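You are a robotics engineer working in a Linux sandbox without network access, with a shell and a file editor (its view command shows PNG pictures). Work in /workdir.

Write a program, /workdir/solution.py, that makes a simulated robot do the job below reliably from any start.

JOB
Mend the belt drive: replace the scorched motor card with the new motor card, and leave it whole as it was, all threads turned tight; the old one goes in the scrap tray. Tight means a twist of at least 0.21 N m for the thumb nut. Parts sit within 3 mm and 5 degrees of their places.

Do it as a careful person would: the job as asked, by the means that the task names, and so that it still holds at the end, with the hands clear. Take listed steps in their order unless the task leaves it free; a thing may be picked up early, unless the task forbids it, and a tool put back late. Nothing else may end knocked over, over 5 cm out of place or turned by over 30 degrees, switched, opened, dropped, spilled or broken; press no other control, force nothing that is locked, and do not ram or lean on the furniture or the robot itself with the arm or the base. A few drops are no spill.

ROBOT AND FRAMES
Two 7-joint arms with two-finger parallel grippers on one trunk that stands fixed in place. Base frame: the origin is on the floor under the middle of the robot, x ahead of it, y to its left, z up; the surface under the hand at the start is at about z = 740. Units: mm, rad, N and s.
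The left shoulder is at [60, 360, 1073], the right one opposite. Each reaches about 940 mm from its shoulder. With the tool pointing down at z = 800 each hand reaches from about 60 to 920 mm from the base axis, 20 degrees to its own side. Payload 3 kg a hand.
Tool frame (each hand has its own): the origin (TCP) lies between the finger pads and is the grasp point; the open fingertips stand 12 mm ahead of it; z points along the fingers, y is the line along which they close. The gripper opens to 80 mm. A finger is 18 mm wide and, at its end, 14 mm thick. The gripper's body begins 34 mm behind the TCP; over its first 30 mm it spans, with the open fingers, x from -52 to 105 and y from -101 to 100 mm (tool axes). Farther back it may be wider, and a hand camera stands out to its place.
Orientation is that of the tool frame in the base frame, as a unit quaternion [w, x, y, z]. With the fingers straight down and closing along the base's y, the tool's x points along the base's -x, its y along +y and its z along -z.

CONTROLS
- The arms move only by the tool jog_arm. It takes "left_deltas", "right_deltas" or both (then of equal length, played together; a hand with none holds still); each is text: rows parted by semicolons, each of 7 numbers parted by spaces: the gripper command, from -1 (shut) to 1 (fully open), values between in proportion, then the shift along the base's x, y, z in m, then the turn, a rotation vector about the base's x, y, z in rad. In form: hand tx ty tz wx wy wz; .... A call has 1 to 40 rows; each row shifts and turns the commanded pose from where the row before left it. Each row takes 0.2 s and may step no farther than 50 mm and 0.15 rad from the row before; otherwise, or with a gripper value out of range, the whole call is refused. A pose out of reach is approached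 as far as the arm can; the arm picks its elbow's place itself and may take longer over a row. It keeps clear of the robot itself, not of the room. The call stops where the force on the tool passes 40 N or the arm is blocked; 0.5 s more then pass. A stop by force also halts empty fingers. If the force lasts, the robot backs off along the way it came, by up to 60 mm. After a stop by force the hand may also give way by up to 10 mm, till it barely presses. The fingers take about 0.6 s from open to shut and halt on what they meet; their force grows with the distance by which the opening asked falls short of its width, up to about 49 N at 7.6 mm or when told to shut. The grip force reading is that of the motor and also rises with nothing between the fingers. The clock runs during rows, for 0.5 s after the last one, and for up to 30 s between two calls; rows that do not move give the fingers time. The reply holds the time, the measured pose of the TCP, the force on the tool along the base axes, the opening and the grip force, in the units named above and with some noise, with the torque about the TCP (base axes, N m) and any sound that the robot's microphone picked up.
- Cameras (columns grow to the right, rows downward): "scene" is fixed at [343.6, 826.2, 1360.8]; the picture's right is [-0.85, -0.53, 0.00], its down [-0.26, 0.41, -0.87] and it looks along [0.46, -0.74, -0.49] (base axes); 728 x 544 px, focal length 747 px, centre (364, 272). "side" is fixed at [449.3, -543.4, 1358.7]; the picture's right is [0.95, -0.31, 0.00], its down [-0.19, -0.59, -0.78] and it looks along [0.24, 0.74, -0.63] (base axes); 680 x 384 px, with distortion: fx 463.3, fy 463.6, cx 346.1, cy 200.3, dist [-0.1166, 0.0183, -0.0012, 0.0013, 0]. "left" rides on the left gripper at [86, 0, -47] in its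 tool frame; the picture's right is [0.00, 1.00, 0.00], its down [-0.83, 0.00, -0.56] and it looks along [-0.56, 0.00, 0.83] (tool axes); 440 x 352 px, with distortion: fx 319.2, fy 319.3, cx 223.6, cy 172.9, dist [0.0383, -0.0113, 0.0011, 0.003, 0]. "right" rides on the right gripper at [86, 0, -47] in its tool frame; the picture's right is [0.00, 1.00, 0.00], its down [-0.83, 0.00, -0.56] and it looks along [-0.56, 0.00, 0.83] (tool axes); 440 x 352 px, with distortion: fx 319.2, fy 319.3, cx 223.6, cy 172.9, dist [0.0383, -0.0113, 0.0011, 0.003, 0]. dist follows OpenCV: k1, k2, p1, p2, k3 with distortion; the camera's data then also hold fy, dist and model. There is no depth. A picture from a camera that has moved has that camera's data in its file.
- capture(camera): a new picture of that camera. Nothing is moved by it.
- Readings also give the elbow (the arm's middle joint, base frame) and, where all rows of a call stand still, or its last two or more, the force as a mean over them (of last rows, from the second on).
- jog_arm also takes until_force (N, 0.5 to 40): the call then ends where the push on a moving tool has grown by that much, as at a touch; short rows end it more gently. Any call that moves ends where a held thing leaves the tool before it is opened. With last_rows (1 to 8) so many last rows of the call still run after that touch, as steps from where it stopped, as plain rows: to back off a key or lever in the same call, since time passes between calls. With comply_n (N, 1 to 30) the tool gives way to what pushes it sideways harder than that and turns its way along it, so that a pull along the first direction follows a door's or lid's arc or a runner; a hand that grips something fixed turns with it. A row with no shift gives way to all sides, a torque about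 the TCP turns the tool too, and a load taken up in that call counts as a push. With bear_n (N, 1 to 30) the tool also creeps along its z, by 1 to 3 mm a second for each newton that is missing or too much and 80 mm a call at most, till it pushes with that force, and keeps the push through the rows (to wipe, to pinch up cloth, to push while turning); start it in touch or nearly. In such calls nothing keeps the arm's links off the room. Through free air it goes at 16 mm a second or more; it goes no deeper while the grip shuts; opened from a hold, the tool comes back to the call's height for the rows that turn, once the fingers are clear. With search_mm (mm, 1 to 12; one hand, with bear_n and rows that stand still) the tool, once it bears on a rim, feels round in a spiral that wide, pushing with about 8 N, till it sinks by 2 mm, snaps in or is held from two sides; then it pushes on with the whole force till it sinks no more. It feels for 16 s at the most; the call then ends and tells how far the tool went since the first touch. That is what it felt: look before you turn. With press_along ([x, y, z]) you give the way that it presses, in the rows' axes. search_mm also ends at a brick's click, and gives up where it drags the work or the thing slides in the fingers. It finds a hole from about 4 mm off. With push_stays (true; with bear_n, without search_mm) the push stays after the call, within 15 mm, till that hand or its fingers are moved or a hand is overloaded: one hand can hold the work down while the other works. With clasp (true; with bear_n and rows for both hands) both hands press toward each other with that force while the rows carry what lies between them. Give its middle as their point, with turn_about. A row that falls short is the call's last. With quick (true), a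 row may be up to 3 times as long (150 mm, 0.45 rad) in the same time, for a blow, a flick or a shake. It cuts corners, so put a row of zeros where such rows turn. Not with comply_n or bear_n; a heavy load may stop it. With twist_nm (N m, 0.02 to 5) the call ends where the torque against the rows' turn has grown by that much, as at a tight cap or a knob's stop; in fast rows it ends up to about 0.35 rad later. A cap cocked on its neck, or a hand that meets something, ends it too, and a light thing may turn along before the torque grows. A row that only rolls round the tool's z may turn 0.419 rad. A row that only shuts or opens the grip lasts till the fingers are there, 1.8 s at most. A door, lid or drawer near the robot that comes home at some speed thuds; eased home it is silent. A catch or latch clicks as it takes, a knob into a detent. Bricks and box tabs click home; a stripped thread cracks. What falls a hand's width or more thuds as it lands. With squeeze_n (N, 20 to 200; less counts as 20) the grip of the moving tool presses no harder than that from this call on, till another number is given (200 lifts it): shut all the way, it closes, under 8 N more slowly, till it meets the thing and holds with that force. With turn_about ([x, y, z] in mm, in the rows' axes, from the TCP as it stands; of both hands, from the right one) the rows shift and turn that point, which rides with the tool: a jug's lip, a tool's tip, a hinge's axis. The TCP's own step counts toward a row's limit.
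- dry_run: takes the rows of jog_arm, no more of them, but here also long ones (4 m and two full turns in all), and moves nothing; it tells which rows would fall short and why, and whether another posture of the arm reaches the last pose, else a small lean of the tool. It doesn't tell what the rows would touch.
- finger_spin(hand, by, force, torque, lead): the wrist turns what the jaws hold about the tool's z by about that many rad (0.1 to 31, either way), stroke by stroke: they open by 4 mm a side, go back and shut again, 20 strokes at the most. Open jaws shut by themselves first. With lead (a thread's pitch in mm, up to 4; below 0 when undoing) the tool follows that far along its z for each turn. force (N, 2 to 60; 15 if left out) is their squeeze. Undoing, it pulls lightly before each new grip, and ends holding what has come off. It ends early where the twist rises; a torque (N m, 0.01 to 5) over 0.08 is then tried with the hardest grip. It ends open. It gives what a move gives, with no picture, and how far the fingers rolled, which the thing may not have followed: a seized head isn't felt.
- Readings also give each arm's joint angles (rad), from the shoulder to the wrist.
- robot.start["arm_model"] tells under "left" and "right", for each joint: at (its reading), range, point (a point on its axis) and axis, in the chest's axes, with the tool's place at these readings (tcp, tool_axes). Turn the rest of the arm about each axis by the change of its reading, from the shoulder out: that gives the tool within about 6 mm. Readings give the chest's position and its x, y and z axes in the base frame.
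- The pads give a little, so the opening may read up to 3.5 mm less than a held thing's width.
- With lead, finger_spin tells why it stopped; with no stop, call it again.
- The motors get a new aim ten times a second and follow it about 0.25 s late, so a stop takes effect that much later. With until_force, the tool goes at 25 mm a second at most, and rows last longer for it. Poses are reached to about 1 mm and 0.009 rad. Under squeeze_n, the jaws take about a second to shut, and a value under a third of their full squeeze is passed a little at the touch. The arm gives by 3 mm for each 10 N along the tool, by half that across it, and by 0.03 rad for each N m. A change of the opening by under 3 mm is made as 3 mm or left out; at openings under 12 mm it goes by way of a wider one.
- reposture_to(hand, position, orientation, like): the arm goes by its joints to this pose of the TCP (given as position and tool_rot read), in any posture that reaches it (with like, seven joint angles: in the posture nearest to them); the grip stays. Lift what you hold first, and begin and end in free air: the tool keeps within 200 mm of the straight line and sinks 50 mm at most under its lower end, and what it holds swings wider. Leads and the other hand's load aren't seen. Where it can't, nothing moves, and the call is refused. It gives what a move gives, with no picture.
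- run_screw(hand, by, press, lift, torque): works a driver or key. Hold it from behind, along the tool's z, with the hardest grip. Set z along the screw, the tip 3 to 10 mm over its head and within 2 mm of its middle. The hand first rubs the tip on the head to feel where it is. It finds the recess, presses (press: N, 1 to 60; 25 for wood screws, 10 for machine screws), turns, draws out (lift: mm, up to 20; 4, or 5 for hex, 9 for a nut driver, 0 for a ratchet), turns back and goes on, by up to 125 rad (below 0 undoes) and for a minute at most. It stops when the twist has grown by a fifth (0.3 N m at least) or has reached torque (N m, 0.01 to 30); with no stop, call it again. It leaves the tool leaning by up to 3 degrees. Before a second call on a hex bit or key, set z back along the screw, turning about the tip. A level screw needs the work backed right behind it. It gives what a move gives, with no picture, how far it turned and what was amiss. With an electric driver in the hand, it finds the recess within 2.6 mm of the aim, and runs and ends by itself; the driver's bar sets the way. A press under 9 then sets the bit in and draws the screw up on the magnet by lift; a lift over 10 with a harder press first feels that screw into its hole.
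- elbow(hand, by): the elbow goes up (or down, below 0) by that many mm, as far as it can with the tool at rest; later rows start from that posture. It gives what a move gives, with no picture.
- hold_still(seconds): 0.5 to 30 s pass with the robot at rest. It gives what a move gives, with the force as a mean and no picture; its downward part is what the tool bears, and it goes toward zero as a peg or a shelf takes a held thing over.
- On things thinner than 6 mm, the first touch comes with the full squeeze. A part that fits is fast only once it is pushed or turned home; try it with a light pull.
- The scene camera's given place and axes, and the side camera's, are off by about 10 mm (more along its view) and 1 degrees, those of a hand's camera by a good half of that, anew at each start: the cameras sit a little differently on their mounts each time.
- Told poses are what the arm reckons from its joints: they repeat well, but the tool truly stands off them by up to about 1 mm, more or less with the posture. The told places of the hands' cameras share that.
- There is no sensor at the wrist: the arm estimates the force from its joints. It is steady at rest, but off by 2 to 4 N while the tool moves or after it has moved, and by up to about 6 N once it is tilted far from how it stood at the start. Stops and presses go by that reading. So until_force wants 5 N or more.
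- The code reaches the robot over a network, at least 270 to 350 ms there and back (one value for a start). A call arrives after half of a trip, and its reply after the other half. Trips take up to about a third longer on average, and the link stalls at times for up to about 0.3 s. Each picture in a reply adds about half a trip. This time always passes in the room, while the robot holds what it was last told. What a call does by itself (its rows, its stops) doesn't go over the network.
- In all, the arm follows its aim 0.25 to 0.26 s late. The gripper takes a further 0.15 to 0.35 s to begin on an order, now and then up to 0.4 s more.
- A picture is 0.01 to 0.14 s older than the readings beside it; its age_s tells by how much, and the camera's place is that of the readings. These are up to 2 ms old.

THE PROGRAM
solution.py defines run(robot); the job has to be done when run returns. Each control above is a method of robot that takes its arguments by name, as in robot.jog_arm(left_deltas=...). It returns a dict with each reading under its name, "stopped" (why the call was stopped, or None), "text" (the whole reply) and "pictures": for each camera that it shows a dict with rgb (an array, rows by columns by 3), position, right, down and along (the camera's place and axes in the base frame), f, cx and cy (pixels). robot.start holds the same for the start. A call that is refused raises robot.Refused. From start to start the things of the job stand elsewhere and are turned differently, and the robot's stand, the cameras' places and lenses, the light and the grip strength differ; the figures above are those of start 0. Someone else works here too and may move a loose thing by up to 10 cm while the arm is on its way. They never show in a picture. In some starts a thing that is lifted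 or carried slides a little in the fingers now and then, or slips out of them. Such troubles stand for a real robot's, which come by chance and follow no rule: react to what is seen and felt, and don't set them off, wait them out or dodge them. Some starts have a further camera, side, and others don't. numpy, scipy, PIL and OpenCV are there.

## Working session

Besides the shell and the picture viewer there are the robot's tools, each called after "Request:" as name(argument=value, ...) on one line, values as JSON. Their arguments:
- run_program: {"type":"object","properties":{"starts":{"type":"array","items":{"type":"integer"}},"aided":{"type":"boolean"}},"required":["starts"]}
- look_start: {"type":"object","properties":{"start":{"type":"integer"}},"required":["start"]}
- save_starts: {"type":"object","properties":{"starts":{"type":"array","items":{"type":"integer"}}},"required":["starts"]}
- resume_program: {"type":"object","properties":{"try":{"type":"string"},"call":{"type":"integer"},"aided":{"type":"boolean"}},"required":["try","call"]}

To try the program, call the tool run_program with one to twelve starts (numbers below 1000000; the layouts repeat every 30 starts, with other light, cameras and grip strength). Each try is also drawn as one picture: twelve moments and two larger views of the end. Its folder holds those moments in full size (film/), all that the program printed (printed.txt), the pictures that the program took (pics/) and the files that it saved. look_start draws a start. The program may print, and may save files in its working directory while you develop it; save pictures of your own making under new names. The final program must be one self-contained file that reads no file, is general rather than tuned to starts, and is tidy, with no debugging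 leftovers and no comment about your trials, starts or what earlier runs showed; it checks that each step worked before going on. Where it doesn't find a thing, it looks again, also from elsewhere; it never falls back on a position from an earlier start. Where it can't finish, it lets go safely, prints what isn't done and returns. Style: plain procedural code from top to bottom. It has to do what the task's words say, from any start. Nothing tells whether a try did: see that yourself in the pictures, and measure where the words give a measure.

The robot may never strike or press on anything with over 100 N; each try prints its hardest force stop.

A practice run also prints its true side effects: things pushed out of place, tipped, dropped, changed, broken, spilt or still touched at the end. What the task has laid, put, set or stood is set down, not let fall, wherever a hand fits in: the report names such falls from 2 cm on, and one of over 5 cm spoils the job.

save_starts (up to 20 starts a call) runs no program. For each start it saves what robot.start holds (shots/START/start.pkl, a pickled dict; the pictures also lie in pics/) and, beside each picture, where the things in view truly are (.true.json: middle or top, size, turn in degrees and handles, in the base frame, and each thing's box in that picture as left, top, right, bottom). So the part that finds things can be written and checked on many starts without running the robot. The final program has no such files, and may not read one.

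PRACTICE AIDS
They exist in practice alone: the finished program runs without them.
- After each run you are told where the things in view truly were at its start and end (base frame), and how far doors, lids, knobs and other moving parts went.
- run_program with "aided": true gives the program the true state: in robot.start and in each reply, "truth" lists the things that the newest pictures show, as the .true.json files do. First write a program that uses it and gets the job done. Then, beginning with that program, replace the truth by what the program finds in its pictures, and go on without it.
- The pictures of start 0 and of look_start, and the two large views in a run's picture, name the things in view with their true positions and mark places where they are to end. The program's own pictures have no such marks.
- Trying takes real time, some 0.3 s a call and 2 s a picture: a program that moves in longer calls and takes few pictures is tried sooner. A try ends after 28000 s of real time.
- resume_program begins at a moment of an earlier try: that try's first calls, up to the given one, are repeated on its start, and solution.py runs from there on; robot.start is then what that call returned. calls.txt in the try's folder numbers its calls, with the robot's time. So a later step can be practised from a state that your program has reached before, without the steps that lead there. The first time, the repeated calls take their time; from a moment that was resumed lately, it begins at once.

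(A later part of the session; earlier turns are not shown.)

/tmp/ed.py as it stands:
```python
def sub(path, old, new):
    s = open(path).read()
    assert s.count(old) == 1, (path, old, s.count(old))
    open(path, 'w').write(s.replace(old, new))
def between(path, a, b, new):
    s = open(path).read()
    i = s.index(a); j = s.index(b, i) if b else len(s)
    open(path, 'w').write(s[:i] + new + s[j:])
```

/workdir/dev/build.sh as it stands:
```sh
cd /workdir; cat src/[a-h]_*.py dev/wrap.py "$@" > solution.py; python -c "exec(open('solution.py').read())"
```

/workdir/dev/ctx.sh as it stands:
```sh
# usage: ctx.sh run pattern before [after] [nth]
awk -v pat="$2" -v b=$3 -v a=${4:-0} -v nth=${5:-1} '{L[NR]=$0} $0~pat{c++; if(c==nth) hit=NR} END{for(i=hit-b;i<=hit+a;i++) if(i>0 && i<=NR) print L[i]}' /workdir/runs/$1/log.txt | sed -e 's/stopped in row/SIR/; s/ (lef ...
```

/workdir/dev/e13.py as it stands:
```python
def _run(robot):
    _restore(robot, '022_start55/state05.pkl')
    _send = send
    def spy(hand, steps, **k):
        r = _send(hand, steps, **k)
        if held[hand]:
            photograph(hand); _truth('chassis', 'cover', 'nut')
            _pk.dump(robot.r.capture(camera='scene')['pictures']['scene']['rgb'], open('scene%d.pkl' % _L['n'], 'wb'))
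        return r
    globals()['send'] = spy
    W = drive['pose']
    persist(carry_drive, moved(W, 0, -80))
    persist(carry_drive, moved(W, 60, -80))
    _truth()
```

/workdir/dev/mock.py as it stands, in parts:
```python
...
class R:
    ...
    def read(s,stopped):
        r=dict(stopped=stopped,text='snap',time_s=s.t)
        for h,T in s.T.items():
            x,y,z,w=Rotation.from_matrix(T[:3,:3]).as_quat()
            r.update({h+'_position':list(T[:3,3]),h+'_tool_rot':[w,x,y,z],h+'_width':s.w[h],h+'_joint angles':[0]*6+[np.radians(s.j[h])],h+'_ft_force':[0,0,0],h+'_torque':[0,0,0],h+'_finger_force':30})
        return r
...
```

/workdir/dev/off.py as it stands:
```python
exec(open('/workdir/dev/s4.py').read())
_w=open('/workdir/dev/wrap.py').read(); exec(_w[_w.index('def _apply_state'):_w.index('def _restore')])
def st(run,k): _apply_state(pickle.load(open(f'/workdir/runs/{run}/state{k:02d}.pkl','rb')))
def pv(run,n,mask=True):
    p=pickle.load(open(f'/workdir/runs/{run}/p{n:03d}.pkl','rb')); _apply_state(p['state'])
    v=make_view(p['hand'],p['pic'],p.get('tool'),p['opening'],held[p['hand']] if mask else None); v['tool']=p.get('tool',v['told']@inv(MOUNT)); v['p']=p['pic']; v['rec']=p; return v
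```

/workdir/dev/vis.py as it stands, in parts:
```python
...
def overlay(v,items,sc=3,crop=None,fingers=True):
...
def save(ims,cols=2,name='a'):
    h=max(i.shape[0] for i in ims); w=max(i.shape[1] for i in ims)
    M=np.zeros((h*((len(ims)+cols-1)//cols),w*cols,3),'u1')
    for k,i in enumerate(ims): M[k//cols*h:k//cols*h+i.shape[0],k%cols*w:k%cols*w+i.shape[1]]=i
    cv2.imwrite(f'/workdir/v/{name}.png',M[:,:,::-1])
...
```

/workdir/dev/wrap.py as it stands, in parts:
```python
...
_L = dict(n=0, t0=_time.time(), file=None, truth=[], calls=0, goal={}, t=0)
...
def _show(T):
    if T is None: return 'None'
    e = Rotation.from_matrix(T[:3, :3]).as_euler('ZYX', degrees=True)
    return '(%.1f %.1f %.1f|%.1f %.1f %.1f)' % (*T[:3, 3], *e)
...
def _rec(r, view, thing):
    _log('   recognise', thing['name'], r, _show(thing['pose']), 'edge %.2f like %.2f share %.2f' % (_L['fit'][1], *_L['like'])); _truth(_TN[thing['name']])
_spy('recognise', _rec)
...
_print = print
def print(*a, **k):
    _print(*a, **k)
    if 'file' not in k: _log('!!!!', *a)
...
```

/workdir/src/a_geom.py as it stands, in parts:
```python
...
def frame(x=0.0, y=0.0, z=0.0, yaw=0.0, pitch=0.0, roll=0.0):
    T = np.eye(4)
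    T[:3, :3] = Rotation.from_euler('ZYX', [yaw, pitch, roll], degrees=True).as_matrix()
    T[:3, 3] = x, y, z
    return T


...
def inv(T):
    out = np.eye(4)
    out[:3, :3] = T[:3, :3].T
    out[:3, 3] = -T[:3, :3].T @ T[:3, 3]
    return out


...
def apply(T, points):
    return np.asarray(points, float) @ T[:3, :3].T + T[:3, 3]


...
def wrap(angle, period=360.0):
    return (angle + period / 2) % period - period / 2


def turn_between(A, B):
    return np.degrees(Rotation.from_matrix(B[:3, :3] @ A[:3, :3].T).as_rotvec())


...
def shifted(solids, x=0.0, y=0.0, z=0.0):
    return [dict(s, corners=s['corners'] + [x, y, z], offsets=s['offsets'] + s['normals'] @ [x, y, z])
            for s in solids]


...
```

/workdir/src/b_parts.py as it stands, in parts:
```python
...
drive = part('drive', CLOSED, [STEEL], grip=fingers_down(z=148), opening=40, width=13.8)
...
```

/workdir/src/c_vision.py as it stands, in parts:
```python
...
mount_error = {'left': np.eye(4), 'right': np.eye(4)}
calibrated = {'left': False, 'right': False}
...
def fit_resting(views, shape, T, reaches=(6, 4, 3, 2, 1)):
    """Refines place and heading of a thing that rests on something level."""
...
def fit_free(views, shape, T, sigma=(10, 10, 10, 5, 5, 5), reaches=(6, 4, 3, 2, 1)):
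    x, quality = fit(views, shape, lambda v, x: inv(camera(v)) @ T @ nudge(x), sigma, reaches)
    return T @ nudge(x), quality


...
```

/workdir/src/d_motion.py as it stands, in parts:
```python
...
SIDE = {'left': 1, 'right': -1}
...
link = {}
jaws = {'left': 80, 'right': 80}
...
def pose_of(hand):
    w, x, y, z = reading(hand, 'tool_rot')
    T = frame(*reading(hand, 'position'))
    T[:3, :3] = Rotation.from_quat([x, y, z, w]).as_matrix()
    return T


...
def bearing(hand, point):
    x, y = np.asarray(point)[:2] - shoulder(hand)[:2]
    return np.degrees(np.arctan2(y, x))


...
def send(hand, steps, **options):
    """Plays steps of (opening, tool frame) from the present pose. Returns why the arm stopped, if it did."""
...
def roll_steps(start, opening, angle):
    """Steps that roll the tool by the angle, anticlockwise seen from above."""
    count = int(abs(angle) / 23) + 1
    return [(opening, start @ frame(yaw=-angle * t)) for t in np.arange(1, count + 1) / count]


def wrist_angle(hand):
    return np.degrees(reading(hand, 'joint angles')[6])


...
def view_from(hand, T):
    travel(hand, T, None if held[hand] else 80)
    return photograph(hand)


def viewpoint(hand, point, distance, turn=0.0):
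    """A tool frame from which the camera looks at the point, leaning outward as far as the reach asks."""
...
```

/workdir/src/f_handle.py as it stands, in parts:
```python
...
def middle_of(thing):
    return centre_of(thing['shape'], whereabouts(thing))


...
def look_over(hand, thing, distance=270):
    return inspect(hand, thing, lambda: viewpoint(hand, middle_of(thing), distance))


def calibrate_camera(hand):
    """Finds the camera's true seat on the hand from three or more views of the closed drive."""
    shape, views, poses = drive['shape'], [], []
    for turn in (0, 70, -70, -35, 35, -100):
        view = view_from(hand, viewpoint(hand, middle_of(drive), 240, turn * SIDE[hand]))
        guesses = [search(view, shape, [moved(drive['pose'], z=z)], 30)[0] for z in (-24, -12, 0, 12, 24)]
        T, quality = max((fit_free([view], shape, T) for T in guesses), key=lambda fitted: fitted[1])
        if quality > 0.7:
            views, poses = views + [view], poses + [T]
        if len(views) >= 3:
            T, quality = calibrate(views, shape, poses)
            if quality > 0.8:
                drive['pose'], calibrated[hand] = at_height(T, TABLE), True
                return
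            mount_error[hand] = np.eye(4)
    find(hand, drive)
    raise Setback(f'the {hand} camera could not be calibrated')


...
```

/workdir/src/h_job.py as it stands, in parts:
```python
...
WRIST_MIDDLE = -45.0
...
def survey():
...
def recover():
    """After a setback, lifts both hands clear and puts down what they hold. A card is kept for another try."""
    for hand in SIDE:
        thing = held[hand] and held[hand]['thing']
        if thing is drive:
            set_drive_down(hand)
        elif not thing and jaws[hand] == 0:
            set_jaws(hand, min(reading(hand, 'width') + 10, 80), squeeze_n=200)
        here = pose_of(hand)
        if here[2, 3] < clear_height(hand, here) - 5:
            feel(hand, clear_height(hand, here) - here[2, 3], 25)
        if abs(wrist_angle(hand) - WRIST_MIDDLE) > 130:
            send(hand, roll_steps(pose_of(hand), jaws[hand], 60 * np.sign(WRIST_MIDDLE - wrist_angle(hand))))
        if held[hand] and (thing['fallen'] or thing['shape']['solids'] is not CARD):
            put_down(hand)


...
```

```bash
cd /workdir; sh dev/ctx.sh 028_start68 'STEP 12' 0 60 1 175
```

```text
==== STEP 12 fit_new_card  t=548 call=213
#214 l go<travel<inspect [788.1, 363.4, 959.7] y0 l5 e 0.8 -0.9 -0.2|-0.4 0.0 0.0 F -0 -0 0 Tz 0.08 w 79.6 0.0 j-4 
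#215 PIC 41 left inspect<look_over<fit_new_card
   recognise card holder True (837.8 364.5 740.0|-87.0 0.0 0.0) edge 0.38 like 0.71 share 1.00
     TRUE card holder [838.0, 365.0, 752.0] -89.0 0 [740.0, 764.0]
#216 l go<travel<inspect [631.3, 182.0, 934.2] y-88 l10 e 0.0 1.3 -0.4|0.1 -0.2 -0.2 F 0 -2 1 Tz 0.01 w 79.6 0.1 j-60 
#217 PIC 42 left inspect<fetch<fit_new_card
   recognise drive True (630.8 181.4 740.0|-87.1 0.0 0.0) edge 0.36 like 0.58 share 0.96
     TRUE drive chassis [632.0, 180.0, 810.0] -89.0 0 [740.0, 881.0]
#218 l go<travel<inspect [837.6, 363.8, 934.7] y-87 l10 e -0.2 -0.7 0.1|-0.0 0.2 -0.3 F -1 -0 1 Tz 0.13 w 79.6 0.0 j-82 
#219 PIC 43 left inspect<reach_for<pick
   recognise card holder True (837.0 363.9 740.0|-87.0 0.0 0.0) edge 0.23 like 0.88 share 1.00
     TRUE card holder [838.0, 365.0, 752.0] -89.0 0 [740.0, 764.0]
#220 l go<descend<reach_for [836.6, 364.1, 872.2] y-87 l10 e -0.3 0.4 0.2|0.1 0.1 0.3 F -1 -2 3 Tz 0.04 w 15.6 0.1 j-81 
#221 l go<settle<descend [837.2, 363.6, 834.4] y-87 l10 e 0.3 -0.1 0.4|-0.2 -0.1 0.4 F -2 -1 2 Tz -0.05 w 15.6 0.0 j-80 
#222 l feel<sink<descend [837.0, 363.5, 810.9] y-87 l10 e -0.2 -0.1 -1.1|-0.1 -0.1 -0.0 F -2 -2 3 Tz 0.06 w 15.6 0.0 j-80 
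#223 l set_jaws<grasp<pick [837.0, 363.5, 810.9] y-87 l10 e 0.0 0.0 0.0|0.1 -0.1 -0.1 F -2 -3 2 Tz -0.02 w 9.5 37.3 j-80 
   took new card (836.9 363.7 745.0|-87.0 0.0 0.0) [ 0.37  0.   -1.05  0.    0.18  0.  ]
#224 l feel<lift<pick [837.5, 363.4, 893.8] y-87 l10 e 0.5 -0.1 0.9|-0.2 -0.0 0.0 F -3 -1 -0 Tz -0.12 w 9.5 37.5 j-81 
#225 l go<lift<pick [837.2, 363.5, 975.9] y-87 l10 e -0.3 0.1 -0.2|0.1 0.1 0.1 F -1 -0 0 Tz 0.07 w 9.5 36.6 j-82 
#226 PIC 44 left measure_grasp<pick<fetch
   grasp new card [ 0.37  0.   -1.05  0.    0.18  0.  ] ['0.64', '0.25', '0.23', '0.78'] (837.3 363.6 910.0|-86.7 -0.1 0.1)
     TRUE motor card [837.0, 364.0, 946.0] -87.0 0 [910.0, 982.0]
#227 l go<travel<lower [630.5, 181.5, 975.5] y-87 l10 e -0.3 0.3 -0.4|0.0 -0.3 -0.0 F -1 -1 -1 Tz -0.17 w 9.5 37.7 j-61 
#228 PIC 45 left measure_grasp<lower<put
   grasp new card [ 0.37  0.   -1.05  0.    0.18  0.  ] ['0.64', '0.25', '0.23', '0.78'] (630.9 181.7 909.6|-87.2 -0.0 0.3)
     TRUE motor card [631.0, 182.0, 945.0] -87.0 0 [909.0, 981.0]
     TRUE scorched motor card [807.0, 2.0, 747.0] -60.0 86 [740.0, 755.0]
#229 l go<settle<lower [630.9, 181.2, 902.8] y-87 l10 e 0.1 0.0 -0.1|0.2 -0.0 0.1 F -2 1 0 Tz 0.21 w 9.5 36.9 j-59 
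#230 l feel<sink<lower [630.9, 180.7, 889.7] y-87 l10 e 0.0 -0.5 65.1|0.1 0.1 -0.2 F -1 -2 1 Tz 0.14 w 9.5 37.0 j-58 ['SIR 12: FORCE
#231 l feel<sink<lower [631.1, 180.2, 872.8] y-87 l10 e 0.2 -0.5 48.2|0.1 -0.1 -0.0 F 1 -1 2 Tz 0.22 w 9.5 37.0 j-58 ['SIR 28: FORCE
#232 l go<lower<put [631.0, 182.0, 901.9] y-87 l10 e 0.2 0.8 -1.0|-0.0 -0.0 -0.0 F 0 -2 -1 Tz 0.16 w 9.5 37.5 j-59 
#233 PIC 46 left measure_grasp<lower<put
   grasp new card [ 0.37  0.   -1.05  0.    0.18  0.  ] ['0.64', '0.25', '0.23', '0.78'] (631.0 182.2 836.0|-87.2 -0.0 0.0)
     TRUE motor card [631.0, 182.0, 872.0] -87.0 0 [835.0, 908.0]
     TRUE scorched motor card [807.0, 2.0, 747.0] -60.0 86 [740.0, 755.0]
#234 l go<settle<lower [630.5, 181.0, 902.9] y-87 l10 e -0.3 -0.2 0.0|-0.0 -0.0 -0.0 F -2 -1 0 Tz 0.18 w 9.5 37.0 j-59 
#235 l feel<sink<lower [630.6, 181.3, 890.3] y-87 l10 e 0.1 0.3 65.7|-0.0 0.3 0.1 F -2 -1 1 Tz 0.12 w 9.5 36.7 j-58 ['SIR 13: FORCE
#236 l feel<sink<lower [630.9, 180.3, 889.9] y-87 l10 e 0.3 -1.0 65.3|0.1 -0.1 -0.1 F -2 -2 1 Tz 0.01 w 9.5 37.6 j-58 ['SIR 8: FORCE
#237 l go<lower<put [630.7, 182.5, 902.2] y-87 l9 e -0.1 1.3 -0.7|-0.4 0.2 0.0 F -2 -1 0 Tz -0.12 w 9.5 37.3 j-59 
#238 PIC 47 left measure_grasp<lower<put
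   grasp new card [ 0.37  0.   -1.05  0.    0.18  0.  ] ['0.64', '0.25', '0.23', '0.78'] (630.4 182.2 836.3|-87.1 -0.4 -0.3)
     TRUE motor card [631.0, 183.0, 873.0] -87.0 0 [836.0, 909.0]
     TRUE scorched motor card [807.0, 2.0, 747.0] -60.0 86 [740.0, 755.0]
#239 l go<settle<lower [630.9, 180.4, 903.4] y-87 l10 e 0.0 0.4 0.5|-0.0 -0.0 -0.0 F -2 0 -1 Tz -0.07 w 9.5 37.1 j-59 
#240 l feel<sink<lower [630.6, 179.5, 872.2] y-87 l10 e -0.3 -0.9 47.6|0.0 0.0 0.0 F -2 -1 2 Tz 0.1 w 9.5 37.4 j-58 ['SIR 22: FORCE
#241 l feel<sink<lower [630.5, 179.3, 871.8] y-87 l10 e -0.1 -0.2 47.2|0.3 -0.1 -0.1 F -2 -2 2 Tz 0.14 w 9.5 36.2 j-57 ['SIR 6: FORCE
#242 l go<lower<put [630.9, 180.2, 903.3] y-87 l10 e 0.0 0.2 0.4|0.2 -0.1 -0.1 F -0 0 -0 Tz 0.03 w 9.5 36.8 j-58 
#243 PIC 48 left measure_grasp<lower<put
   grasp new card [ 0.37  0.   -1.05  0.    0.18  0.  ] ['0.64', '0.25', '0.23', '0.78'] (631.0 180.7 837.4|-87.2 0.2 0.1)
     TRUE motor card [631.0, 181.0, 873.0] -87.0 1 [836.0, 910.0]
     TRUE scorched motor card [807.0, 2.0, 747.0] -60.0 86 [740.0, 755.0]
#244 l go<settle<lower [630.8, 182.8, 902.8] y-87 l9 e 0.0 0.4 -0.1|-0.4 -0.1 -0.0 F -2 -2 -0 Tz 0.03 w 9.5 36.8 j-59 
#245 l feel<sink<lower [631.0, 182.3, 889.7] y-87 l10 e 0.2 -0.5 65.1|0.7 0.0 0.1 F 0 -0 1 Tz 0.16 w 9.5 36.9 j-58 ['SIR 12: FORCE
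#246 l feel<sink<lower [631.1, 182.1, 889.9] y-87 l10 e 0.1 -0.2 65.3|-0.2 -0.1 -0.1 F 0 0 1 Tz 0.13 w 9.5 36.7 j-58 ['SIR 5: FORCE
#247 l go<lower<put [630.6, 183.2, 903.4] y-87 l9 e -0.2 0.8 0.5|-0.4 0.1 -0.0 F -2 -1 0 Tz -0.01 w 9.5 37.0 j-59 
#248 PIC 49 left measure_grasp<lower<put
   grasp new card [ 0.37  0.   -1.05  0.    0.18  0.  ] ['0.64', '0.25', '0.23', '0.78'] (630.5 182.9 837.5|-87.1 -0.4 -0.1)
     TRUE motor card [631.0, 184.0, 873.0] -87.0 1 [837.0, 910.0]
     TRUE scorched motor card [807.0, 2.0, 747.0] -60.0 86 [740.0, 755.0]
#249 l go<settle<lower [632.1, 180.9, 902.2] y-87 l10 e 0.1 -0.3 -0.7|0.0 -0.2 -0.0 F -2 -2 0 Tz 0.04 w 9.5 37.3 j-58 
```

```bash
cd /workdir; grep -h "calibrate \|recognise\|STEP" runs/028_start68/log.txt | head -44 | cut -c1-120; grep -h "   calibrate" runs/028*/log.txt runs/027*/log.txt | cut -c1-100
```

```text
==== STEP 0 survey  t=0 call=0
   calibrate (-4.8 0.5 12.9|-1.7 0.6 -0.1) (687.7 253.6 740.0|-104.1 0.0 0.0) 0.94
==== STEP 1 set_up  t=30 call=16
   recognise drive True (685.9 254.2 740.0|-104.0 0.0 0.0) edge 0.68 like 0.80 share 0.68
   recognise drive True (632.5 180.4 740.0|-87.4 0.0 0.0) edge 0.56 like 0.78 share 1.00
   calibrate (4.0 -3.4 -10.8|0.6 0.0 -0.4) (631.7 181.0 740.0|-90.0 0.0 0.0) 0.96
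==== STEP 2 fetch_holder  t=85 call=39
   recognise card holder True (906.0 366.9 740.0|-87.4 0.0 0.0) edge 0.38 like 0.74 share 1.00
   recognise card holder True (837.7 364.6 740.0|-87.1 0.0 0.0) edge 0.40 like 0.69 share 1.00
==== STEP 3 allot_parking  t=117 call=53
==== STEP 4 park thumb nut t=121 call=55
   recognise drive True (633.8 180.8 740.0|-87.2 0.0 0.0) edge 0.61 like 0.73 share 1.00
==== STEP 5 park thumb nut t=220 call=84
   recognise drive True (627.9 180.3 740.0|-87.3 0.0 0.0) edge 0.61 like 0.82 share 0.24
==== STEP 6 park cover t=317 call=114
   recognise drive True (630.8 180.3 740.0|-87.4 0.0 0.0) edge 0.67 like 0.60 share 0.69
==== STEP 7 park air filter t=350 call=130
   recognise drive True (630.5 180.2 740.0|-87.1 0.0 0.0) edge 0.47 like 0.97 share 0.73
==== STEP 8 park fan plate t=384 call=146
   recognise drive True (630.0 180.0 740.0|-87.5 0.0 0.0) edge 0.32 like 0.98 share 0.73
==== STEP 9 park card comb t=419 call=162
   recognise drive True (633.6 181.5 740.0|-87.5 0.0 0.0) edge 0.48 like 0.58 share 0.79
==== STEP 10 park card comb t=455 call=178
   recognise drive True (631.6 180.6 740.0|-89.9 0.0 0.0) edge 0.48 like 0.53 share 0.92
==== STEP 11 scrap_old_card  t=499 call=194
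   recognise drive True (631.3 180.7 740.0|-87.5 0.0 0.0) edge 0.30 like 0.52 share 0.95
   recognise scrap tray True (791.2 -2.1 740.0|-53.0 0.0 0.0) edge 0.55 like 0.97 share 0.76
   recognise scrap tray True (790.7 -2.8 740.0|-53.1 0.0 0.0) edge 0.54 like 0.52 share 1.00
==== STEP 12 fit_new_card  t=548 call=213
   recognise card holder True (837.8 364.5 740.0|-87.0 0.0 0.0) edge 0.38 like 0.71 share 1.00
   recognise drive True (630.8 181.4 740.0|-87.1 0.0 0.0) edge 0.36 like 0.58 share 0.96
   recognise card holder True (837.0 363.9 740.0|-87.0 0.0 0.0) edge 0.23 like 0.88 share 1.00
   recognise drive True (632.0 181.2 740.0|-87.1 0.0 0.0) edge 0.40 like 0.67 share 0.85
   recognise drive True (631.9 181.3 740.0|-87.1 0.0 0.0) edge 0.40 like 0.64 share 0.84
   recognise drive True (631.8 180.8 740.0|-87.1 0.0 0.0) edge 0.40 like 0.63 share 0.84
   recognise drive True (631.9 180.8 740.0|-87.1 0.0 0.0) edge 0.39 like 0.65 share 0.85
   recognise drive True (631.8 181.1 740.0|-87.1 0.0 0.0) edge 0.38 like 0.64 share 0.85
   recognise drive True (632.1 181.0 740.0|-87.1 0.0 0.0) edge 0.38 like 0.65 share 0.85
   recognise drive True (632.2 181.0 740.0|-87.1 0.0 0.0) edge 0.39 like 0.64 share 0.84
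==== STEP 13 withdraw  t=2302 call=1164
   calibrate (1.5 1.2 9.2|0.2 -0.1 0.1) (738.6 177.7 740.0|-70.5 0.0 0.0) 0.93
   calibrate (0.6 3.0 5.6|0.3 0.5 -0.2) (623.5 101.5 740.0|-89.6 0.0 0.0) 0.94
   calibrate (1.2 2.7 0.5|-0.2 0.4 0.4) (761.6 131.5 740.0|-89.7 0.0 0.0) 0.93
   calibrate (-1.9 0.5 2.9|-0.9 0.4 -0.5) (624.0 120.3 740.0|-89.3 0.0 0.0) 0.94
   calibrate (-6.3 0.2 -2.7|-0.7 0.2 0.7) (736.5 -78.7 740.0|-101.9 0.0 0.0) 0.97
   calibrate (3.1 1.5 2.3|0.1 0.0 0.3) (623.0 41.2 740.0|-90.0 0.0 0.0) 0.94
   calibrate (-0.6 2.0 -10.7|0.5 0.3 0.0) (739.8 97.0 740.0|-131.5 0.0 0.0) 0.92
   calibrate (2.0 4.2 6.8|0.1 0.2 -0.3) (672.9 22.8 740.0|-90.6 0.0 0.0) 0.95
   calibrate (3.0 1.9 -3.4|-0.4 -0.0 -0.1) (707.2 110.4 740.0|-82.1 0.0 0.0) 0.93
   calibrate (-1.8 -6.0 6.6|0.5 -0.8 -0.7) (623.2 40.4 740.0|-90.9 0.0 0.0) 0.93
   calibrate (2.4 2.1 0.4|0.4 0.0 -0.1) (762.2 95.8 740.0|-52.7 0.0 0.0) 0.96
   calibrate (6.4 -1.0 -9.9|0.1 0.1 -0.1) (623.9 38.6 740.0|-90.2 0.0 0.0) 0.92
   calibrate (-1.3 -0.2 1.2|0.3 0.7 0.5) (667.6 108.3 740.0|-102.7 0.0 0.0) 0.94
   calibrate (1.8 4.2 10.9|-1.1 0.3 0.0) (625.1 60.8 740.0|-89.2 0.0 0.0) 0.96
   calibrate (-4.7 0.9 5.2|0.5 -0.0 -0.0) (695.5 167.2 740.0|-135.6 0.0 0.0) 0.93
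   calibrate (-2.4 -2.4 -1.8|0.1 -0.0 -0.2) (624.6 20.5 740.0|-89.8 0.0 0.0) 0.92
   calibrate (-4.8 0.5 12.9|-1.7 0.6 -0.1) (687.7 253.6 740.0|-104.1 0.0 0.0) 0.94
   calibrate (4.0 -3.4 -10.8|0.6 0.0 -0.4) (631.7 181.0 740.0|-90.0 0.0 0.0) 0.96
   calibrate (0.3 2.6 -6.6|0.6 0.5 -0.0) (701.8 151.7 740.0|-104.0 0.0 0.0) 0.93
   calibrate (-3.0 2.7 0.8|0.9 0.3 0.0) (624.1 60.1 740.0|-90.5 0.0 0.0) 0.96
   calibrate (4.1 -1.2 10.4|-0.4 0.3 -0.8) (767.2 88.6 740.0|-72.2 0.0 0.0) 0.96
   calibrate (1.7 -1.8 3.3|0.3 -0.3 0.3) (632.5 41.1 740.0|-89.5 0.0 0.0) 0.93
   calibrate (-2.5 4.0 -6.6|0.0 0.0 -0.5) (788.6 -50.4 740.0|-152.9 0.0 0.0) 0.96
   calibrate (3.0 -1.8 9.2|-0.1 -0.2 -0.2) (670.6 42.6 740.0|-89.9 0.0 0.0) 0.94
   calibrate (3.3 0.5 -10.4|-0.0 -0.1 0.3) (768.4 107.6 740.0|-112.3 0.0 0.0) 0.93
   calibrate (0.9 -2.8 4.7|0.3 0.4 -0.2) (622.8 41.9 740.0|-90.5 0.0 0.0) 0.95
   calibrate (0.1 6.4 -10.5|0.2 0.1 0.0) (755.7 146.1 740.0|-67.4 0.0 0.0) 0.95
   calibrate (0.5 0.7 9.5|0.0 -0.3 -0.1) (672.5 21.8 740.0|-89.1 0.0 0.0) 0.95
   calibrate (1.2 -0.4 0.9|-0.2 -0.2 0.0) (759.0 69.6 740.0|-69.3 0.0 0.0) 0.96
   calibrate (2.3 0.9 1.0|0.4 -0.7 -0.2) (671.2 19.3 740.0|-90.5 0.0 0.0) 0.91
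   calibrate (-7.0 -3.5 5.5|-0.1 -0.5 0.2) (742.9 112.5 740.0|-68.8 0.0 0.0) 0.93
   calibrate (-0.9 -3.7 7.6|-0.1 0.0 0.2) (625.3 40.3 740.0|-90.0 0.0 0.0) 0.93
   calibrate (-2.2 -1.9 4.2|0.8 -0.3 0.2) (767.5 49.9 740.0|-113.0 0.0 0.0) 0.92
   calibrate (-0.5 6.0 0.1|0.0 0.2 0.2) (624.7 38.0 740.0|-90.0 0.0 0.0) 0.94
   calibrate (-4.2 3.3 4.0|-0.1 0.1 0.1) (728.9 75.7 740.0|-54.7 0.0 0.0) 0.97
   calibrate (-0.9 -4.0 4.4|-0.3 -0.6 -0.2) (622.5 38.9 740.0|-89.7 0.0 0.0) 0.94
   calibrate (2.0 -1.0 -5.9|-0.2 0.0 -0.5) (751.5 233.0 740.0|-96.0 0.0 0.0) 0.92
   calibrate (0.3 -0.8 -4.5|-0.4 -0.1 -0.4) (672.0 78.8 740.0|-90.0 0.0 0.0) 0.93
   calibrate (3.5 -1.5 -24.0|-0.5 -0.1 -0.1) (711.5 151.6 740.0|-80.9 0.0 0.0) 0.95
   calibrate (-0.1 4.2 -3.9|0.7 -0.7 -0.2) (632.2 58.9 740.0|-90.2 0.0 0.0) 0.94
   calibrate (2.0 -7.6 -1.8|-0.2 -0.2 0.1) (738.5 157.7 740.0|-81.2 0.0 0.0) 0.92
   calibrate (-0.1 5.8 2.9|-0.5 0.2 0.1) (623.5 79.1 740.0|-89.3 0.0 0.0) 0.97
```

```bash
cd /workdir; sed -n 1,32p runs/028_start68/log.txt | cut -c1-150 | grep -v "^#.*PIC"; cat > dev/t9.py <<'EOF'
exec(open('/workdir/dev/off.py').read())
import re
run='028_start68'
L=open(f'runs/{run}/log.txt').read().split('\n')
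print([l for l in L[:60] if 'PIC' in l])
ims=[]
for n in (8,42):
    v=pv(run,n); print(v['focal'],v['centre'],v['dist'],v['p'].get('age_s'))
    print((inv(v['tool'])@v['told']).round(3))
    T=fit_resting([v],drive['shape'],drive['pose'])[0]
    ims.append(overlay(v,[(drive['shape'],T)],2))
    F,q=fit_free([v],drive['shape'],T); print(q,(inv(T)@F)[:3,3],turn_between(T,F))
save(ims,2)
EOF
python dev/t9.py
```

```text
==== STEP 0 survey  t=0 call=0
#1 2/2 l go<travel<travel [399.5, 520.0, 1099.8] y-0 l0 e -0.5 0.0 -0.2|-0.1 -0.1 -0.1 F 0 -2 2 Tz 0.12 w 79.9 0.1 j-15 -32 -10 -21 
#2 4/4 r go<travel<survey [469.6, -200.0, 1149.7] y0 l0 e -0.4 0.0 -0.3|0.1 -0.1 -0.0 F 0 -2 1 Tz -0.07 w 79.9 0.0 j19 -22 2 21 
#4 7/9 r go<travel<travel [399.5, -519.9, 1100.2] y0 l0 e -0.5 0.1 0.2|0.1 -0.0 0.0 F 1 0 2 Tz -0.08 w 79.9 0.1 j3 -35 -25 -12 
#5 9/12 l go<travel<survey [470.7, 519.8, 1150.5] y-0 l0 e 0.7 -0.2 0.5|0.0 0.1 -0.1 F -2 -1 1 Tz 0.07 w 79.9 0.0 j-12 -21 -8 -19 
#7 12/16 l go<travel<survey [679.8, 330.1, 1129.5] y0 l15 e -0.2 0.1 -0.5|0.3 -0.3 0.3 F -2 -1 3 Tz -0.17 w 79.9 0.1 j-1 22 4 4 
#9 15/21 l go<travel<survey [469.7, 150.3, 1149.8] y0 l0 e -0.3 0.3 -0.2|-0.1 0.5 0.1 F -1 0 0 Tz -0.11 w 79.9 0.2 j10 -18 15 23 
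   seek drive True (687.6 257.6 740.0|-105.9 0.0 0.0)
   seek card holder True (907.0 370.7 740.0|-89.4 0.0 0.0)
   seek scrap tray True (789.5 3.1 740.0|-55.4 0.0 0.0)
#11 21/32 l go<travel<calibrate_camera [666.0, 261.1, 976.2] y-10 l10 e 0.3 -0.1 0.7|-0.3 -0.3 -0.3 F 0 1 4 Tz 0.01 w 79.9 0.1 j3 22 7 1 
#13 25/38 l go<travel<calibrate_camera [677.1, 238.4, 975.2] y61 l10 e 0.4 0.1 -0.3|0.1 0.0 0.1 F -0 -0 2 Tz -0.11 w 79.9 0.1 j8 21 1 64 
#15 30/45 l go<travel<calibrate_camera [683.2, 279.5, 976.0] y-79 l10 e -0.2 0.1 0.5|0.1 0.2 -0.0 F -1 -2 1 Tz -0.04 w 79.9 0.1 j-2 22 13 -60 
   calibrate (-4.8 0.5 12.9|-1.7 0.6 -0.1) (687.7 253.6 740.0|-104.1 0.0 0.0) 0.94
   seek card holder True (903.9 375.3 740.0|-87.7 0.0 0.0)
   seek scrap tray True (798.6 5.2 740.0|-53.4 0.0 0.0)
==== STEP 1 set_up  t=30 call=16
   work spot (632.0 180.0 740.0|-90.0 0.0 0.0)
#17 36/55 l go<travel<inspect [687.2, 253.5, 977.9] y-104 l0 e -0.5 -0.1 -0.1|-0.0 -0.2 -0.0 F -2 0 2 Tz 0.06 w 79.9 0.1 j-8 21 19 -89 
   recognise drive True (685.9 254.2 740.0|-104.0 0.0 0.0) edge 0.68 like 0.80 share 0.68
     TRUE drive chassis [688.0, 254.0, 810.0] -106.0 0 [740.0, 881.0]
#19 39/59 l go<descend<reach_for [686.1, 253.5, 948.1] y-104 l0 e 0.2 -0.7 0.1|-0.0 -0.2 0.0 F -2 0 0 Tz -0.07 w 40.1 0.0 j-8 24 19 -88 
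#20 40/61 l go<settle<descend [685.7, 254.5, 909.2] y-104 l0 e -0.2 0.3 -0.8|-0.1 -0.1 0.0 F -1 1 3 Tz -0.04 w 40.1 0.1 j-7 27 18 -87 
#21 44/64 l feel<sink<descend [685.8, 254.7, 888.1] y-104 l0 e 0.1 0.2 0.1|-0.0 -0.0 0.0 F -1 -1 3 Tz 0.13 w 40.1 0.0 j-7 29 17 -87 
['#3 PIC 1 right survey', '#6 PIC 2 left survey', '#8 PIC 3 left survey', '#10 PIC 4 left survey', '#12 PIC 5 left calibrate_camera<survey', '#14 PIC 6 left calibrate_camera<survey', '#16 PIC 7 left calibrate_camera<survey', '#18 PIC 8 left inspect<reach_for<carry_drive', '#22 PIC 9 left descend<reach_for<carry_drive', '#32 PIC 10 left inspect<look_over<carry_drive', '#35 PIC 11 right calibrate_camera<set_up', '#37 PIC 12 right calibrate_camera<set_up', '#39 PIC 13 right calibrate_camera<set_up', '#42 PIC 14 left inspect<look_over<fetch_holder']
[319.2 319.3] [223.6 172.9] [ 0.04 -0.01  0.    0.    0.  ] 0.043
[[  0.    -0.83  -0.56  86.36]
 [  1.     0.     0.     0.26]
 [  0.    -0.56   0.83 -46.67]
 [  0.     0.     0.     1.  ]]
0.9541284403669725 [-0.53 -0.6   0.31] [ 0.24  0.28 -0.13]
[319.2 319.3] [223.6 172.9] [ 0.04 -0.01  0.    0.    0.  ] 0.03
[[  0.    -0.83  -0.56  86.01]
 [  1.     0.    -0.     0.24]
 [  0.    -0.56   0.83 -47.11]
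 [  0.     0.     0.     1.  ]]
0.6423712342079689 [-0.17 -0.14  0.11] [0.09 0.13 0.02]
```

View /workdir/v/a.png

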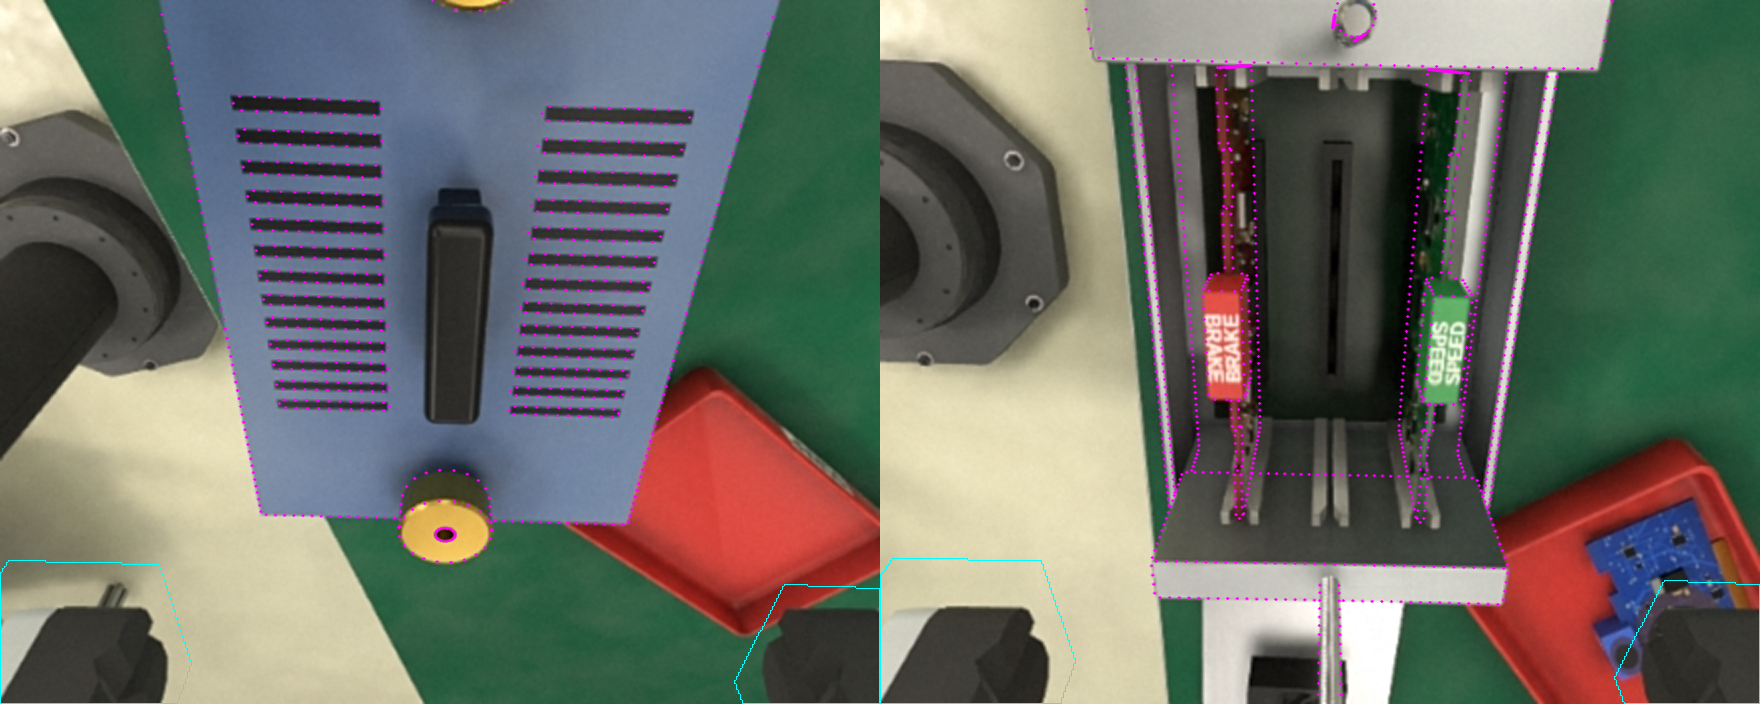

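```bash
cd /workdir; cat > /tmp/p1.py <<'EOF'
exec(open('/tmp/ed.py').read())
sub('src/f_handle.py', '''    """Finds the camera's true seat on the hand from three or more views of the closed drive."""
    shape, views, poses = drive['shape'], [], []
    for turn in (0, 70, -70, -35, 35, -100):
        view = view_from(hand, viewpoint(hand, middle_of(drive), 240, turn * SIDE[hand]))
''', '''    """Finds the camera's true seat on the hand from four or more views of the closed drive, turned and shifted."""
    shape, views, poses = drive['shape'], [], []
    for turn, aside in ((70, 0), (0, 70), (0, -70), (-70, 0), (-20, 55), (20, -55), (-100, 0)):
        aim = apply(frame(*middle_of(drive), bearing(hand, middle_of(drive))), aside * Y)
        view = view_from(hand, viewpoint(hand, aim, 240, turn * SIDE[hand]))
''')
sub('src/f_handle.py', "        if len(views) >= 3:\n            T, quality = calibrate", "        if len(views) >= 4:\n            T, quality = calibrate")
sub('src/h_job.py', '''        if abs(wrist_angle(hand) - WRIST_MIDDLE) > 130:
            send(hand, roll_steps(pose_of(hand), jaws[hand], 60 * np.sign(WRIST_MIDDLE - wrist_angle(hand))))
''', '''        wound = (wrist_angle(hand) - WRIST_MIDDLE) * SIDE[hand]
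        if abs(wound) > 130:
            send(hand, roll_steps(pose_of(hand), jaws[hand], -60 * np.sign(wound)))
''')
sub('dev/wrap.py', "'edge %.2f like %.2f share %.2f' % (_L['fit'][1], *_L['like'])", "'edge %.2f like %.2f share %.2f' % (max(f[1] for f in _L['fits'][-5:]), *_L['like'])")
open('dev/e14.py','w').write('''
def _run(robot):
    link.update(robot=robot, reading=robot.start)
    survey()
    for hand in SIDE:
        if not calibrated[hand]: calibrate_camera(hand)
    for hand in SIDE:
        look_over(hand, drive, 240)
        _print(hand, _show(drive['pose']), _show(mount_error[hand]))
''')
EOF
python /tmp/p1.py; sh dev/build.sh dev/e14.py; sh dev/ctx.sh 028_start65 'fell short' 6 3 1 330; grep -h "40 N" -B3 -A2 runs/028_start64/log.txt | cut -c1-220
```

```text
#232 l go<fit_new_card [624.3, 39.2, 849.3] y-91 l0 e -0.6 -0.3 -0.1|-0.2 0.1 0.0 F -0 1 -1 Tz -0.13 w 0.0 29.5 j-60 
#233 l feel<fit_new_card [624.5, 39.0, 843.8] y-91 l0 e 0.2 -0.2 20.4|0.2 -0.0 -0.3 F -1 1 4 Tz 0.04 w 0.0 31.0 j-60 ['SIR 19: FORCE
#234 l go<fit_new_card [625.1, 39.7, 849.0] y-91 l0 e 0.2 0.2 -0.4|-0.2 0.2 0.2 F -1 1 1 Tz -0.16 w 0.0 30.8 j-59 
#235 l feel<fit_new_card [625.4, 40.4, 839.0] y-91 l0 e 0.3 0.7 15.6|0.2 -0.3 0.0 F -12 10 32 Tz 0.04 w 0.0 30.4 j-59 ['heard: snap']
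#236 l go<fit_new_card [624.0, 38.7, 863.7] y-91 l1 e -0.9 -0.8 -15.7|-0.6 0.3 -0.3 F -0 2 -0 Tz -0.12 w 0.0 29.8 j-60 
#237 l go<fit_new_card [623.3, 37.9, 848.1] y-91 l1 e 0.2 -0.0 0.1|0.0 -0.0 -0.0 F -0 2 0 Tz 0.07 w 0.0 30.5 j-60 
!!!! Setback: the left arm fell short.
#238 l set_jaws<recover [623.3, 38.1, 847.9] y-91 l1 e 0.0 0.2 -0.2|0.0 0.0 0.0 F -0 2 0 Tz 0.07 w 10.0 0.0 j-60 
#239 l feel<recover [623.7, 37.6, 935.5] y-91 l1 e 0.4 -0.5 0.5|0.0 -0.0 0.0 F -1 1 -1 Tz -0.24 w 10.0 0.0 j-60 
#240 l go<travel<fit_new_card [624.0, 39.5, 858.5] y-91 l0 e -0.9 0.0 -0.9|0.4 -0.1 0.2 F -1 1 -0 Tz 0.11 w 0.0 34.2 j-58 
#224 586/1074 l go<travel<fit_new_card [623.0, 40.2, 859.1] y-90 l0 e -0.6 0.1 -0.3|0.2 -0.1 -0.0 F 2 0 -1 Tz 0.3 w 0.0 28.8 j11 35 21 -49 
#225 591/1082 l feel<fit_new_card [623.5, 39.5, 844.5] y-90 l0 e 0.5 -0.7 21.1|-0.2 -0.1 -0.2 F 1 1 0 Tz 0.27 w 0.0 28.8 j11 36 20 -49 ['stopped in row 24 (left hand): FORCE, as far along as t']
#226 592/1085 l go<fit_new_card [623.9, 40.4, 848.9] y-90 l0 e 0.3 0.3 -0.5|0.3 0.2 0.3 F 1 0 -1 Tz 0.08 w 0.0 28.9 j11 36 20 -49 
#227 597/1092 l feel<fit_new_card [624.0, 39.1, 839.4] y-90 l0 e 0.1 -1.3 16.0|-0.2 0.1 -0.1 F 1 0 -1 Tz 0.34 w 6.3 0.1 j11 37 20 -49 ['heard: snap', 'stopped in row 19 (left hand): the force on the tool passed its limit
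#228 598/1094 l go<fit_new_card [622.8, 39.9, 878.8] y-90 l0 e -0.8 -0.2 -0.6|0.1 0.1 0.2 F 2 0 -2 Tz 0.09 w 0.0 0.0 j10 33 21 -50 
#229 601/1096 l go<travel<inspect [625.1, 40.5, 934.7] y-90 l10 e 1.5 0.4 0.1|-0.4 -0.0 -0.2 F 2 2 -0 Tz 0.02 w 79.8 0.1 j15 30 19 -47 
```

Request:
run_program(starts=[68,62,69,71,57], aided=true)

```text
start 68: the program ran to its end; ended at 78 s after 33 calls; force stops 0; side effects: none; picture: runs/029_start68/film.png
truly, at the start (base frame, mm): drive chassis middle [688.0, 254.0, 810.0], turned -106.0 degrees; drive cover middle [688.0, 254.0, 842.0], turned -106.0 degrees; motor card middle [906.0, 366.0, 781.0], turned -90.0 degrees; thumb nut middle [709.0, 327.0, 878.0], turned -106.0 degrees; thumb nut middle [666.0, 180.0, 878.0], turned -106.0 degrees; scrap top [791.0, -3.0, 744.0], turned 125.0 degrees; scrap tray middle [791.0, -3.0, 752.0], turned 125.0 degrees
truly, at the end (base frame, mm): drive chassis middle [688.0, 254.0, 810.0], turned -106.0 degrees; drive cover middle [688.0, 254.0, 842.0], turned -106.0 degrees; motor card middle [906.0, 366.0, 781.0], turned -90.0 degrees; thumb nut middle [709.0, 327.0, 878.0], turned -106.0 degrees; thumb nut middle [666.0, 180.0, 878.0], turned -106.0 degrees; scrap top [791.0, -3.0, 744.0], turned 125.0 degrees; scrap tray middle [791.0, -3.0, 752.0], turned 125.0 degrees; card holder middle [906.0, 366.0, 752.0], turned -90.0 degrees
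left (687.4 253.6 740.0|-106.4 0.0 0.0) (-1.0 0.5 12.7|0.3 -0.4 -0.1)
right (686.7 254.2 740.0|-106.1 0.0 0.0) (2.6 -3.4 -10.9|0.1 0.4 -0.4)
sim 77 real 148 calls 33 pics 14

start 62: the program ran to its end; ended at 71 s after 33 calls; force stops 0; side effects: none; picture: runs/029_start62/film.png
truly, at the start (base frame, mm): drive chassis middle [737.0, -79.0, 810.0], turned -103.0 degrees; drive cover middle [737.0, -79.0, 842.0], turned -103.0 degrees; motor card middle [889.0, 345.0, 781.0], turned -103.0 degrees; thumb nut middle [754.0, -3.0, 878.0], turned -103.0 degrees; thumb nut middle [719.0, -154.0, 878.0], turned -103.0 degrees; scrap top [816.0, -339.0, 744.0], turned -76.0 degrees; scrap tray middle [816.0, -339.0, 752.0], turned -76.0 degrees
truly, at the end (base frame, mm): drive chassis middle [737.0, -79.0, 810.0], turned -103.0 degrees; drive cover middle [737.0, -79.0, 842.0], turned -103.0 degrees; motor card middle [889.0, 345.0, 781.0], turned -103.0 degrees; thumb nut middle [754.0, -3.0, 878.0], turned -103.0 degrees; thumb nut middle [719.0, -154.0, 878.0], turned -103.0 degrees; scrap top [816.0, -339.0, 744.0], turned -76.0 degrees; scrap tray middle [816.0, -339.0, 752.0], turned -76.0 degrees; leaflet middle [1062.0, -56.0, 873.0], turned -93.0 degrees
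left (736.8 -77.5 740.0|-102.8 0.0 0.0) (2.7 1.7 2.3|0.1 0.1 0.4)
right (736.4 -78.3 740.0|-102.9 0.0 0.0) (-4.5 0.5 -2.9|0.2 -0.1 0.8)
sim 71 real 139 calls 33 pics 14

start 69: the program ran to its end; ended at 70 s after 33 calls; force stops 0; side effects: none; picture: runs/029_start69/film.png
truly, at the start (base frame, mm): drive chassis middle [702.0, 152.0, 810.0], turned -103.0 degrees; drive cover middle [702.0, 152.0, 842.0], turned -103.0 degrees; motor card middle [823.0, 434.0, 781.0], turned -59.0 degrees; thumb nut middle [720.0, 227.0, 878.0], turned -103.0 degrees; thumb nut middle [685.0, 77.0, 878.0], turned -103.0 degrees; scrap top [775.0, -97.0, 744.0], turned -112.0 degrees; scrap tray middle [775.0, -97.0, 752.0], turned -112.0 degrees; card holder middle [823.0, 434.0, 752.0], turned -59.0 degrees
truly, at the end (base frame, mm): drive chassis middle [702.0, 152.0, 810.0], turned -103.0 degrees; drive cover middle [702.0, 152.0, 842.0], turned -103.0 degrees; motor card middle [823.0, 434.0, 781.0], turned -59.0 degrees; thumb nut middle [720.0, 227.0, 878.0], turned -103.0 degrees; thumb nut middle [685.0, 77.0, 878.0], turned -103.0 degrees; scrap top [775.0, -97.0, 744.0], turned -112.0 degrees; scrap tray middle [775.0, -97.0, 752.0], turned -112.0 degrees; card holder middle [823.0, 434.0, 752.0], turned -59.0 degrees; leaflet middle [1067.0, 133.0, 873.0], turned -106.0 degrees
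left (701.9 152.0 740.0|-103.3 0.0 0.0) (-0.8 2.8 -6.5|0.0 0.8 0.0)
right (703.0 152.0 740.0|-103.3 0.0 0.0) (-3.3 3.1 0.8|0.6 0.4 0.1)
sim 70 real 135 calls 33 pics 14

start 71: the program ran to its end; ended at 78 s after 33 calls; force stops 0; side effects: none; picture: runs/029_start71/film.png
truly, at the start (base frame, mm): drive chassis middle [788.0, -50.0, 810.0], turned -152.0 degrees; drive cover middle [788.0, -50.0, 842.0], turned -152.0 degrees; motor card middle [876.0, 275.0, 781.0], turned -104.0 degrees; thumb nut middle [856.0, -14.0, 878.0], turned -152.0 degrees; thumb nut middle [720.0, -86.0, 878.0], turned -152.0 degrees; scrap top [805.0, -274.0, 744.0], turned -91.0 degrees
truly, at the end (base frame, mm): drive chassis middle [788.0, -50.0, 810.0], turned -152.0 degrees; drive cover middle [788.0, -50.0, 842.0], turned -152.0 degrees; motor card middle [876.0, 275.0, 781.0], turned -104.0 degrees; thumb nut middle [856.0, -14.0, 878.0], turned -152.0 degrees; thumb nut middle [720.0, -86.0, 878.0], turned -152.0 degrees; scrap top [805.0, -274.0, 744.0], turned -91.0 degrees; scrap tray middle [805.0, -274.0, 752.0], turned -91.0 degrees; leaflet middle [1078.0, 73.0, 873.0], turned -78.0 degrees; card holder middle [876.0, 275.0, 752.0], turned -104.0 degrees
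left (788.0 -49.4 740.0|-152.4 0.0 0.0) (3.5 -1.7 9.8|0.0 -0.3 -0.2)
right (788.3 -50.3 740.0|-152.5 0.0 0.0) (-3.1 4.0 -6.8|-0.4 0.2 -0.5)
sim 77 real 147 calls 33 pics 14

start 57: the program ran to its end; ended at 74 s after 33 calls; force stops 0; side effects: none; picture: runs/029_start57/film.png
truly, at the start (base frame, mm): drive chassis middle [712.0, 152.0, 810.0], turned -81.0 degrees; drive cover middle [712.0, 152.0, 842.0], turned -81.0 degrees; motor card middle [723.0, 501.0, 781.0], turned -53.0 degrees; thumb nut middle [700.0, 228.0, 878.0], turned -81.0 degrees; thumb nut middle [723.0, 76.0, 878.0], turned -81.0 degrees; scrap top [874.0, -139.0, 744.0], turned -124.0 degrees
truly, at the end (base frame, mm): drive chassis middle [712.0, 152.0, 810.0], turned -81.0 degrees; drive cover middle [712.0, 152.0, 842.0], turned -81.0 degrees; motor card middle [723.0, 501.0, 781.0], turned -53.0 degrees; thumb nut middle [700.0, 228.0, 878.0], turned -81.0 degrees; thumb nut middle [723.0, 76.0, 878.0], turned -81.0 degrees; scrap top [874.0, -139.0, 744.0], turned -124.0 degrees; scrap tray middle [874.0, -139.0, 752.0], turned -124.0 degrees; card holder middle [723.0, 501.0, 752.0], turned -53.0 degrees; leaflet middle [1087.0, 239.0, 873.0], turned -103.0 degrees
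left (711.3 151.6 740.0|-81.2 0.0 0.0) (3.6 -1.8 -24.0|-0.2 -0.1 -0.1)
right (712.8 151.0 740.0|-81.4 0.0 0.0) (-0.9 4.8 -4.0|0.3 -0.5 -0.1)
sim 73 real 139 calls 33 pics 14
```

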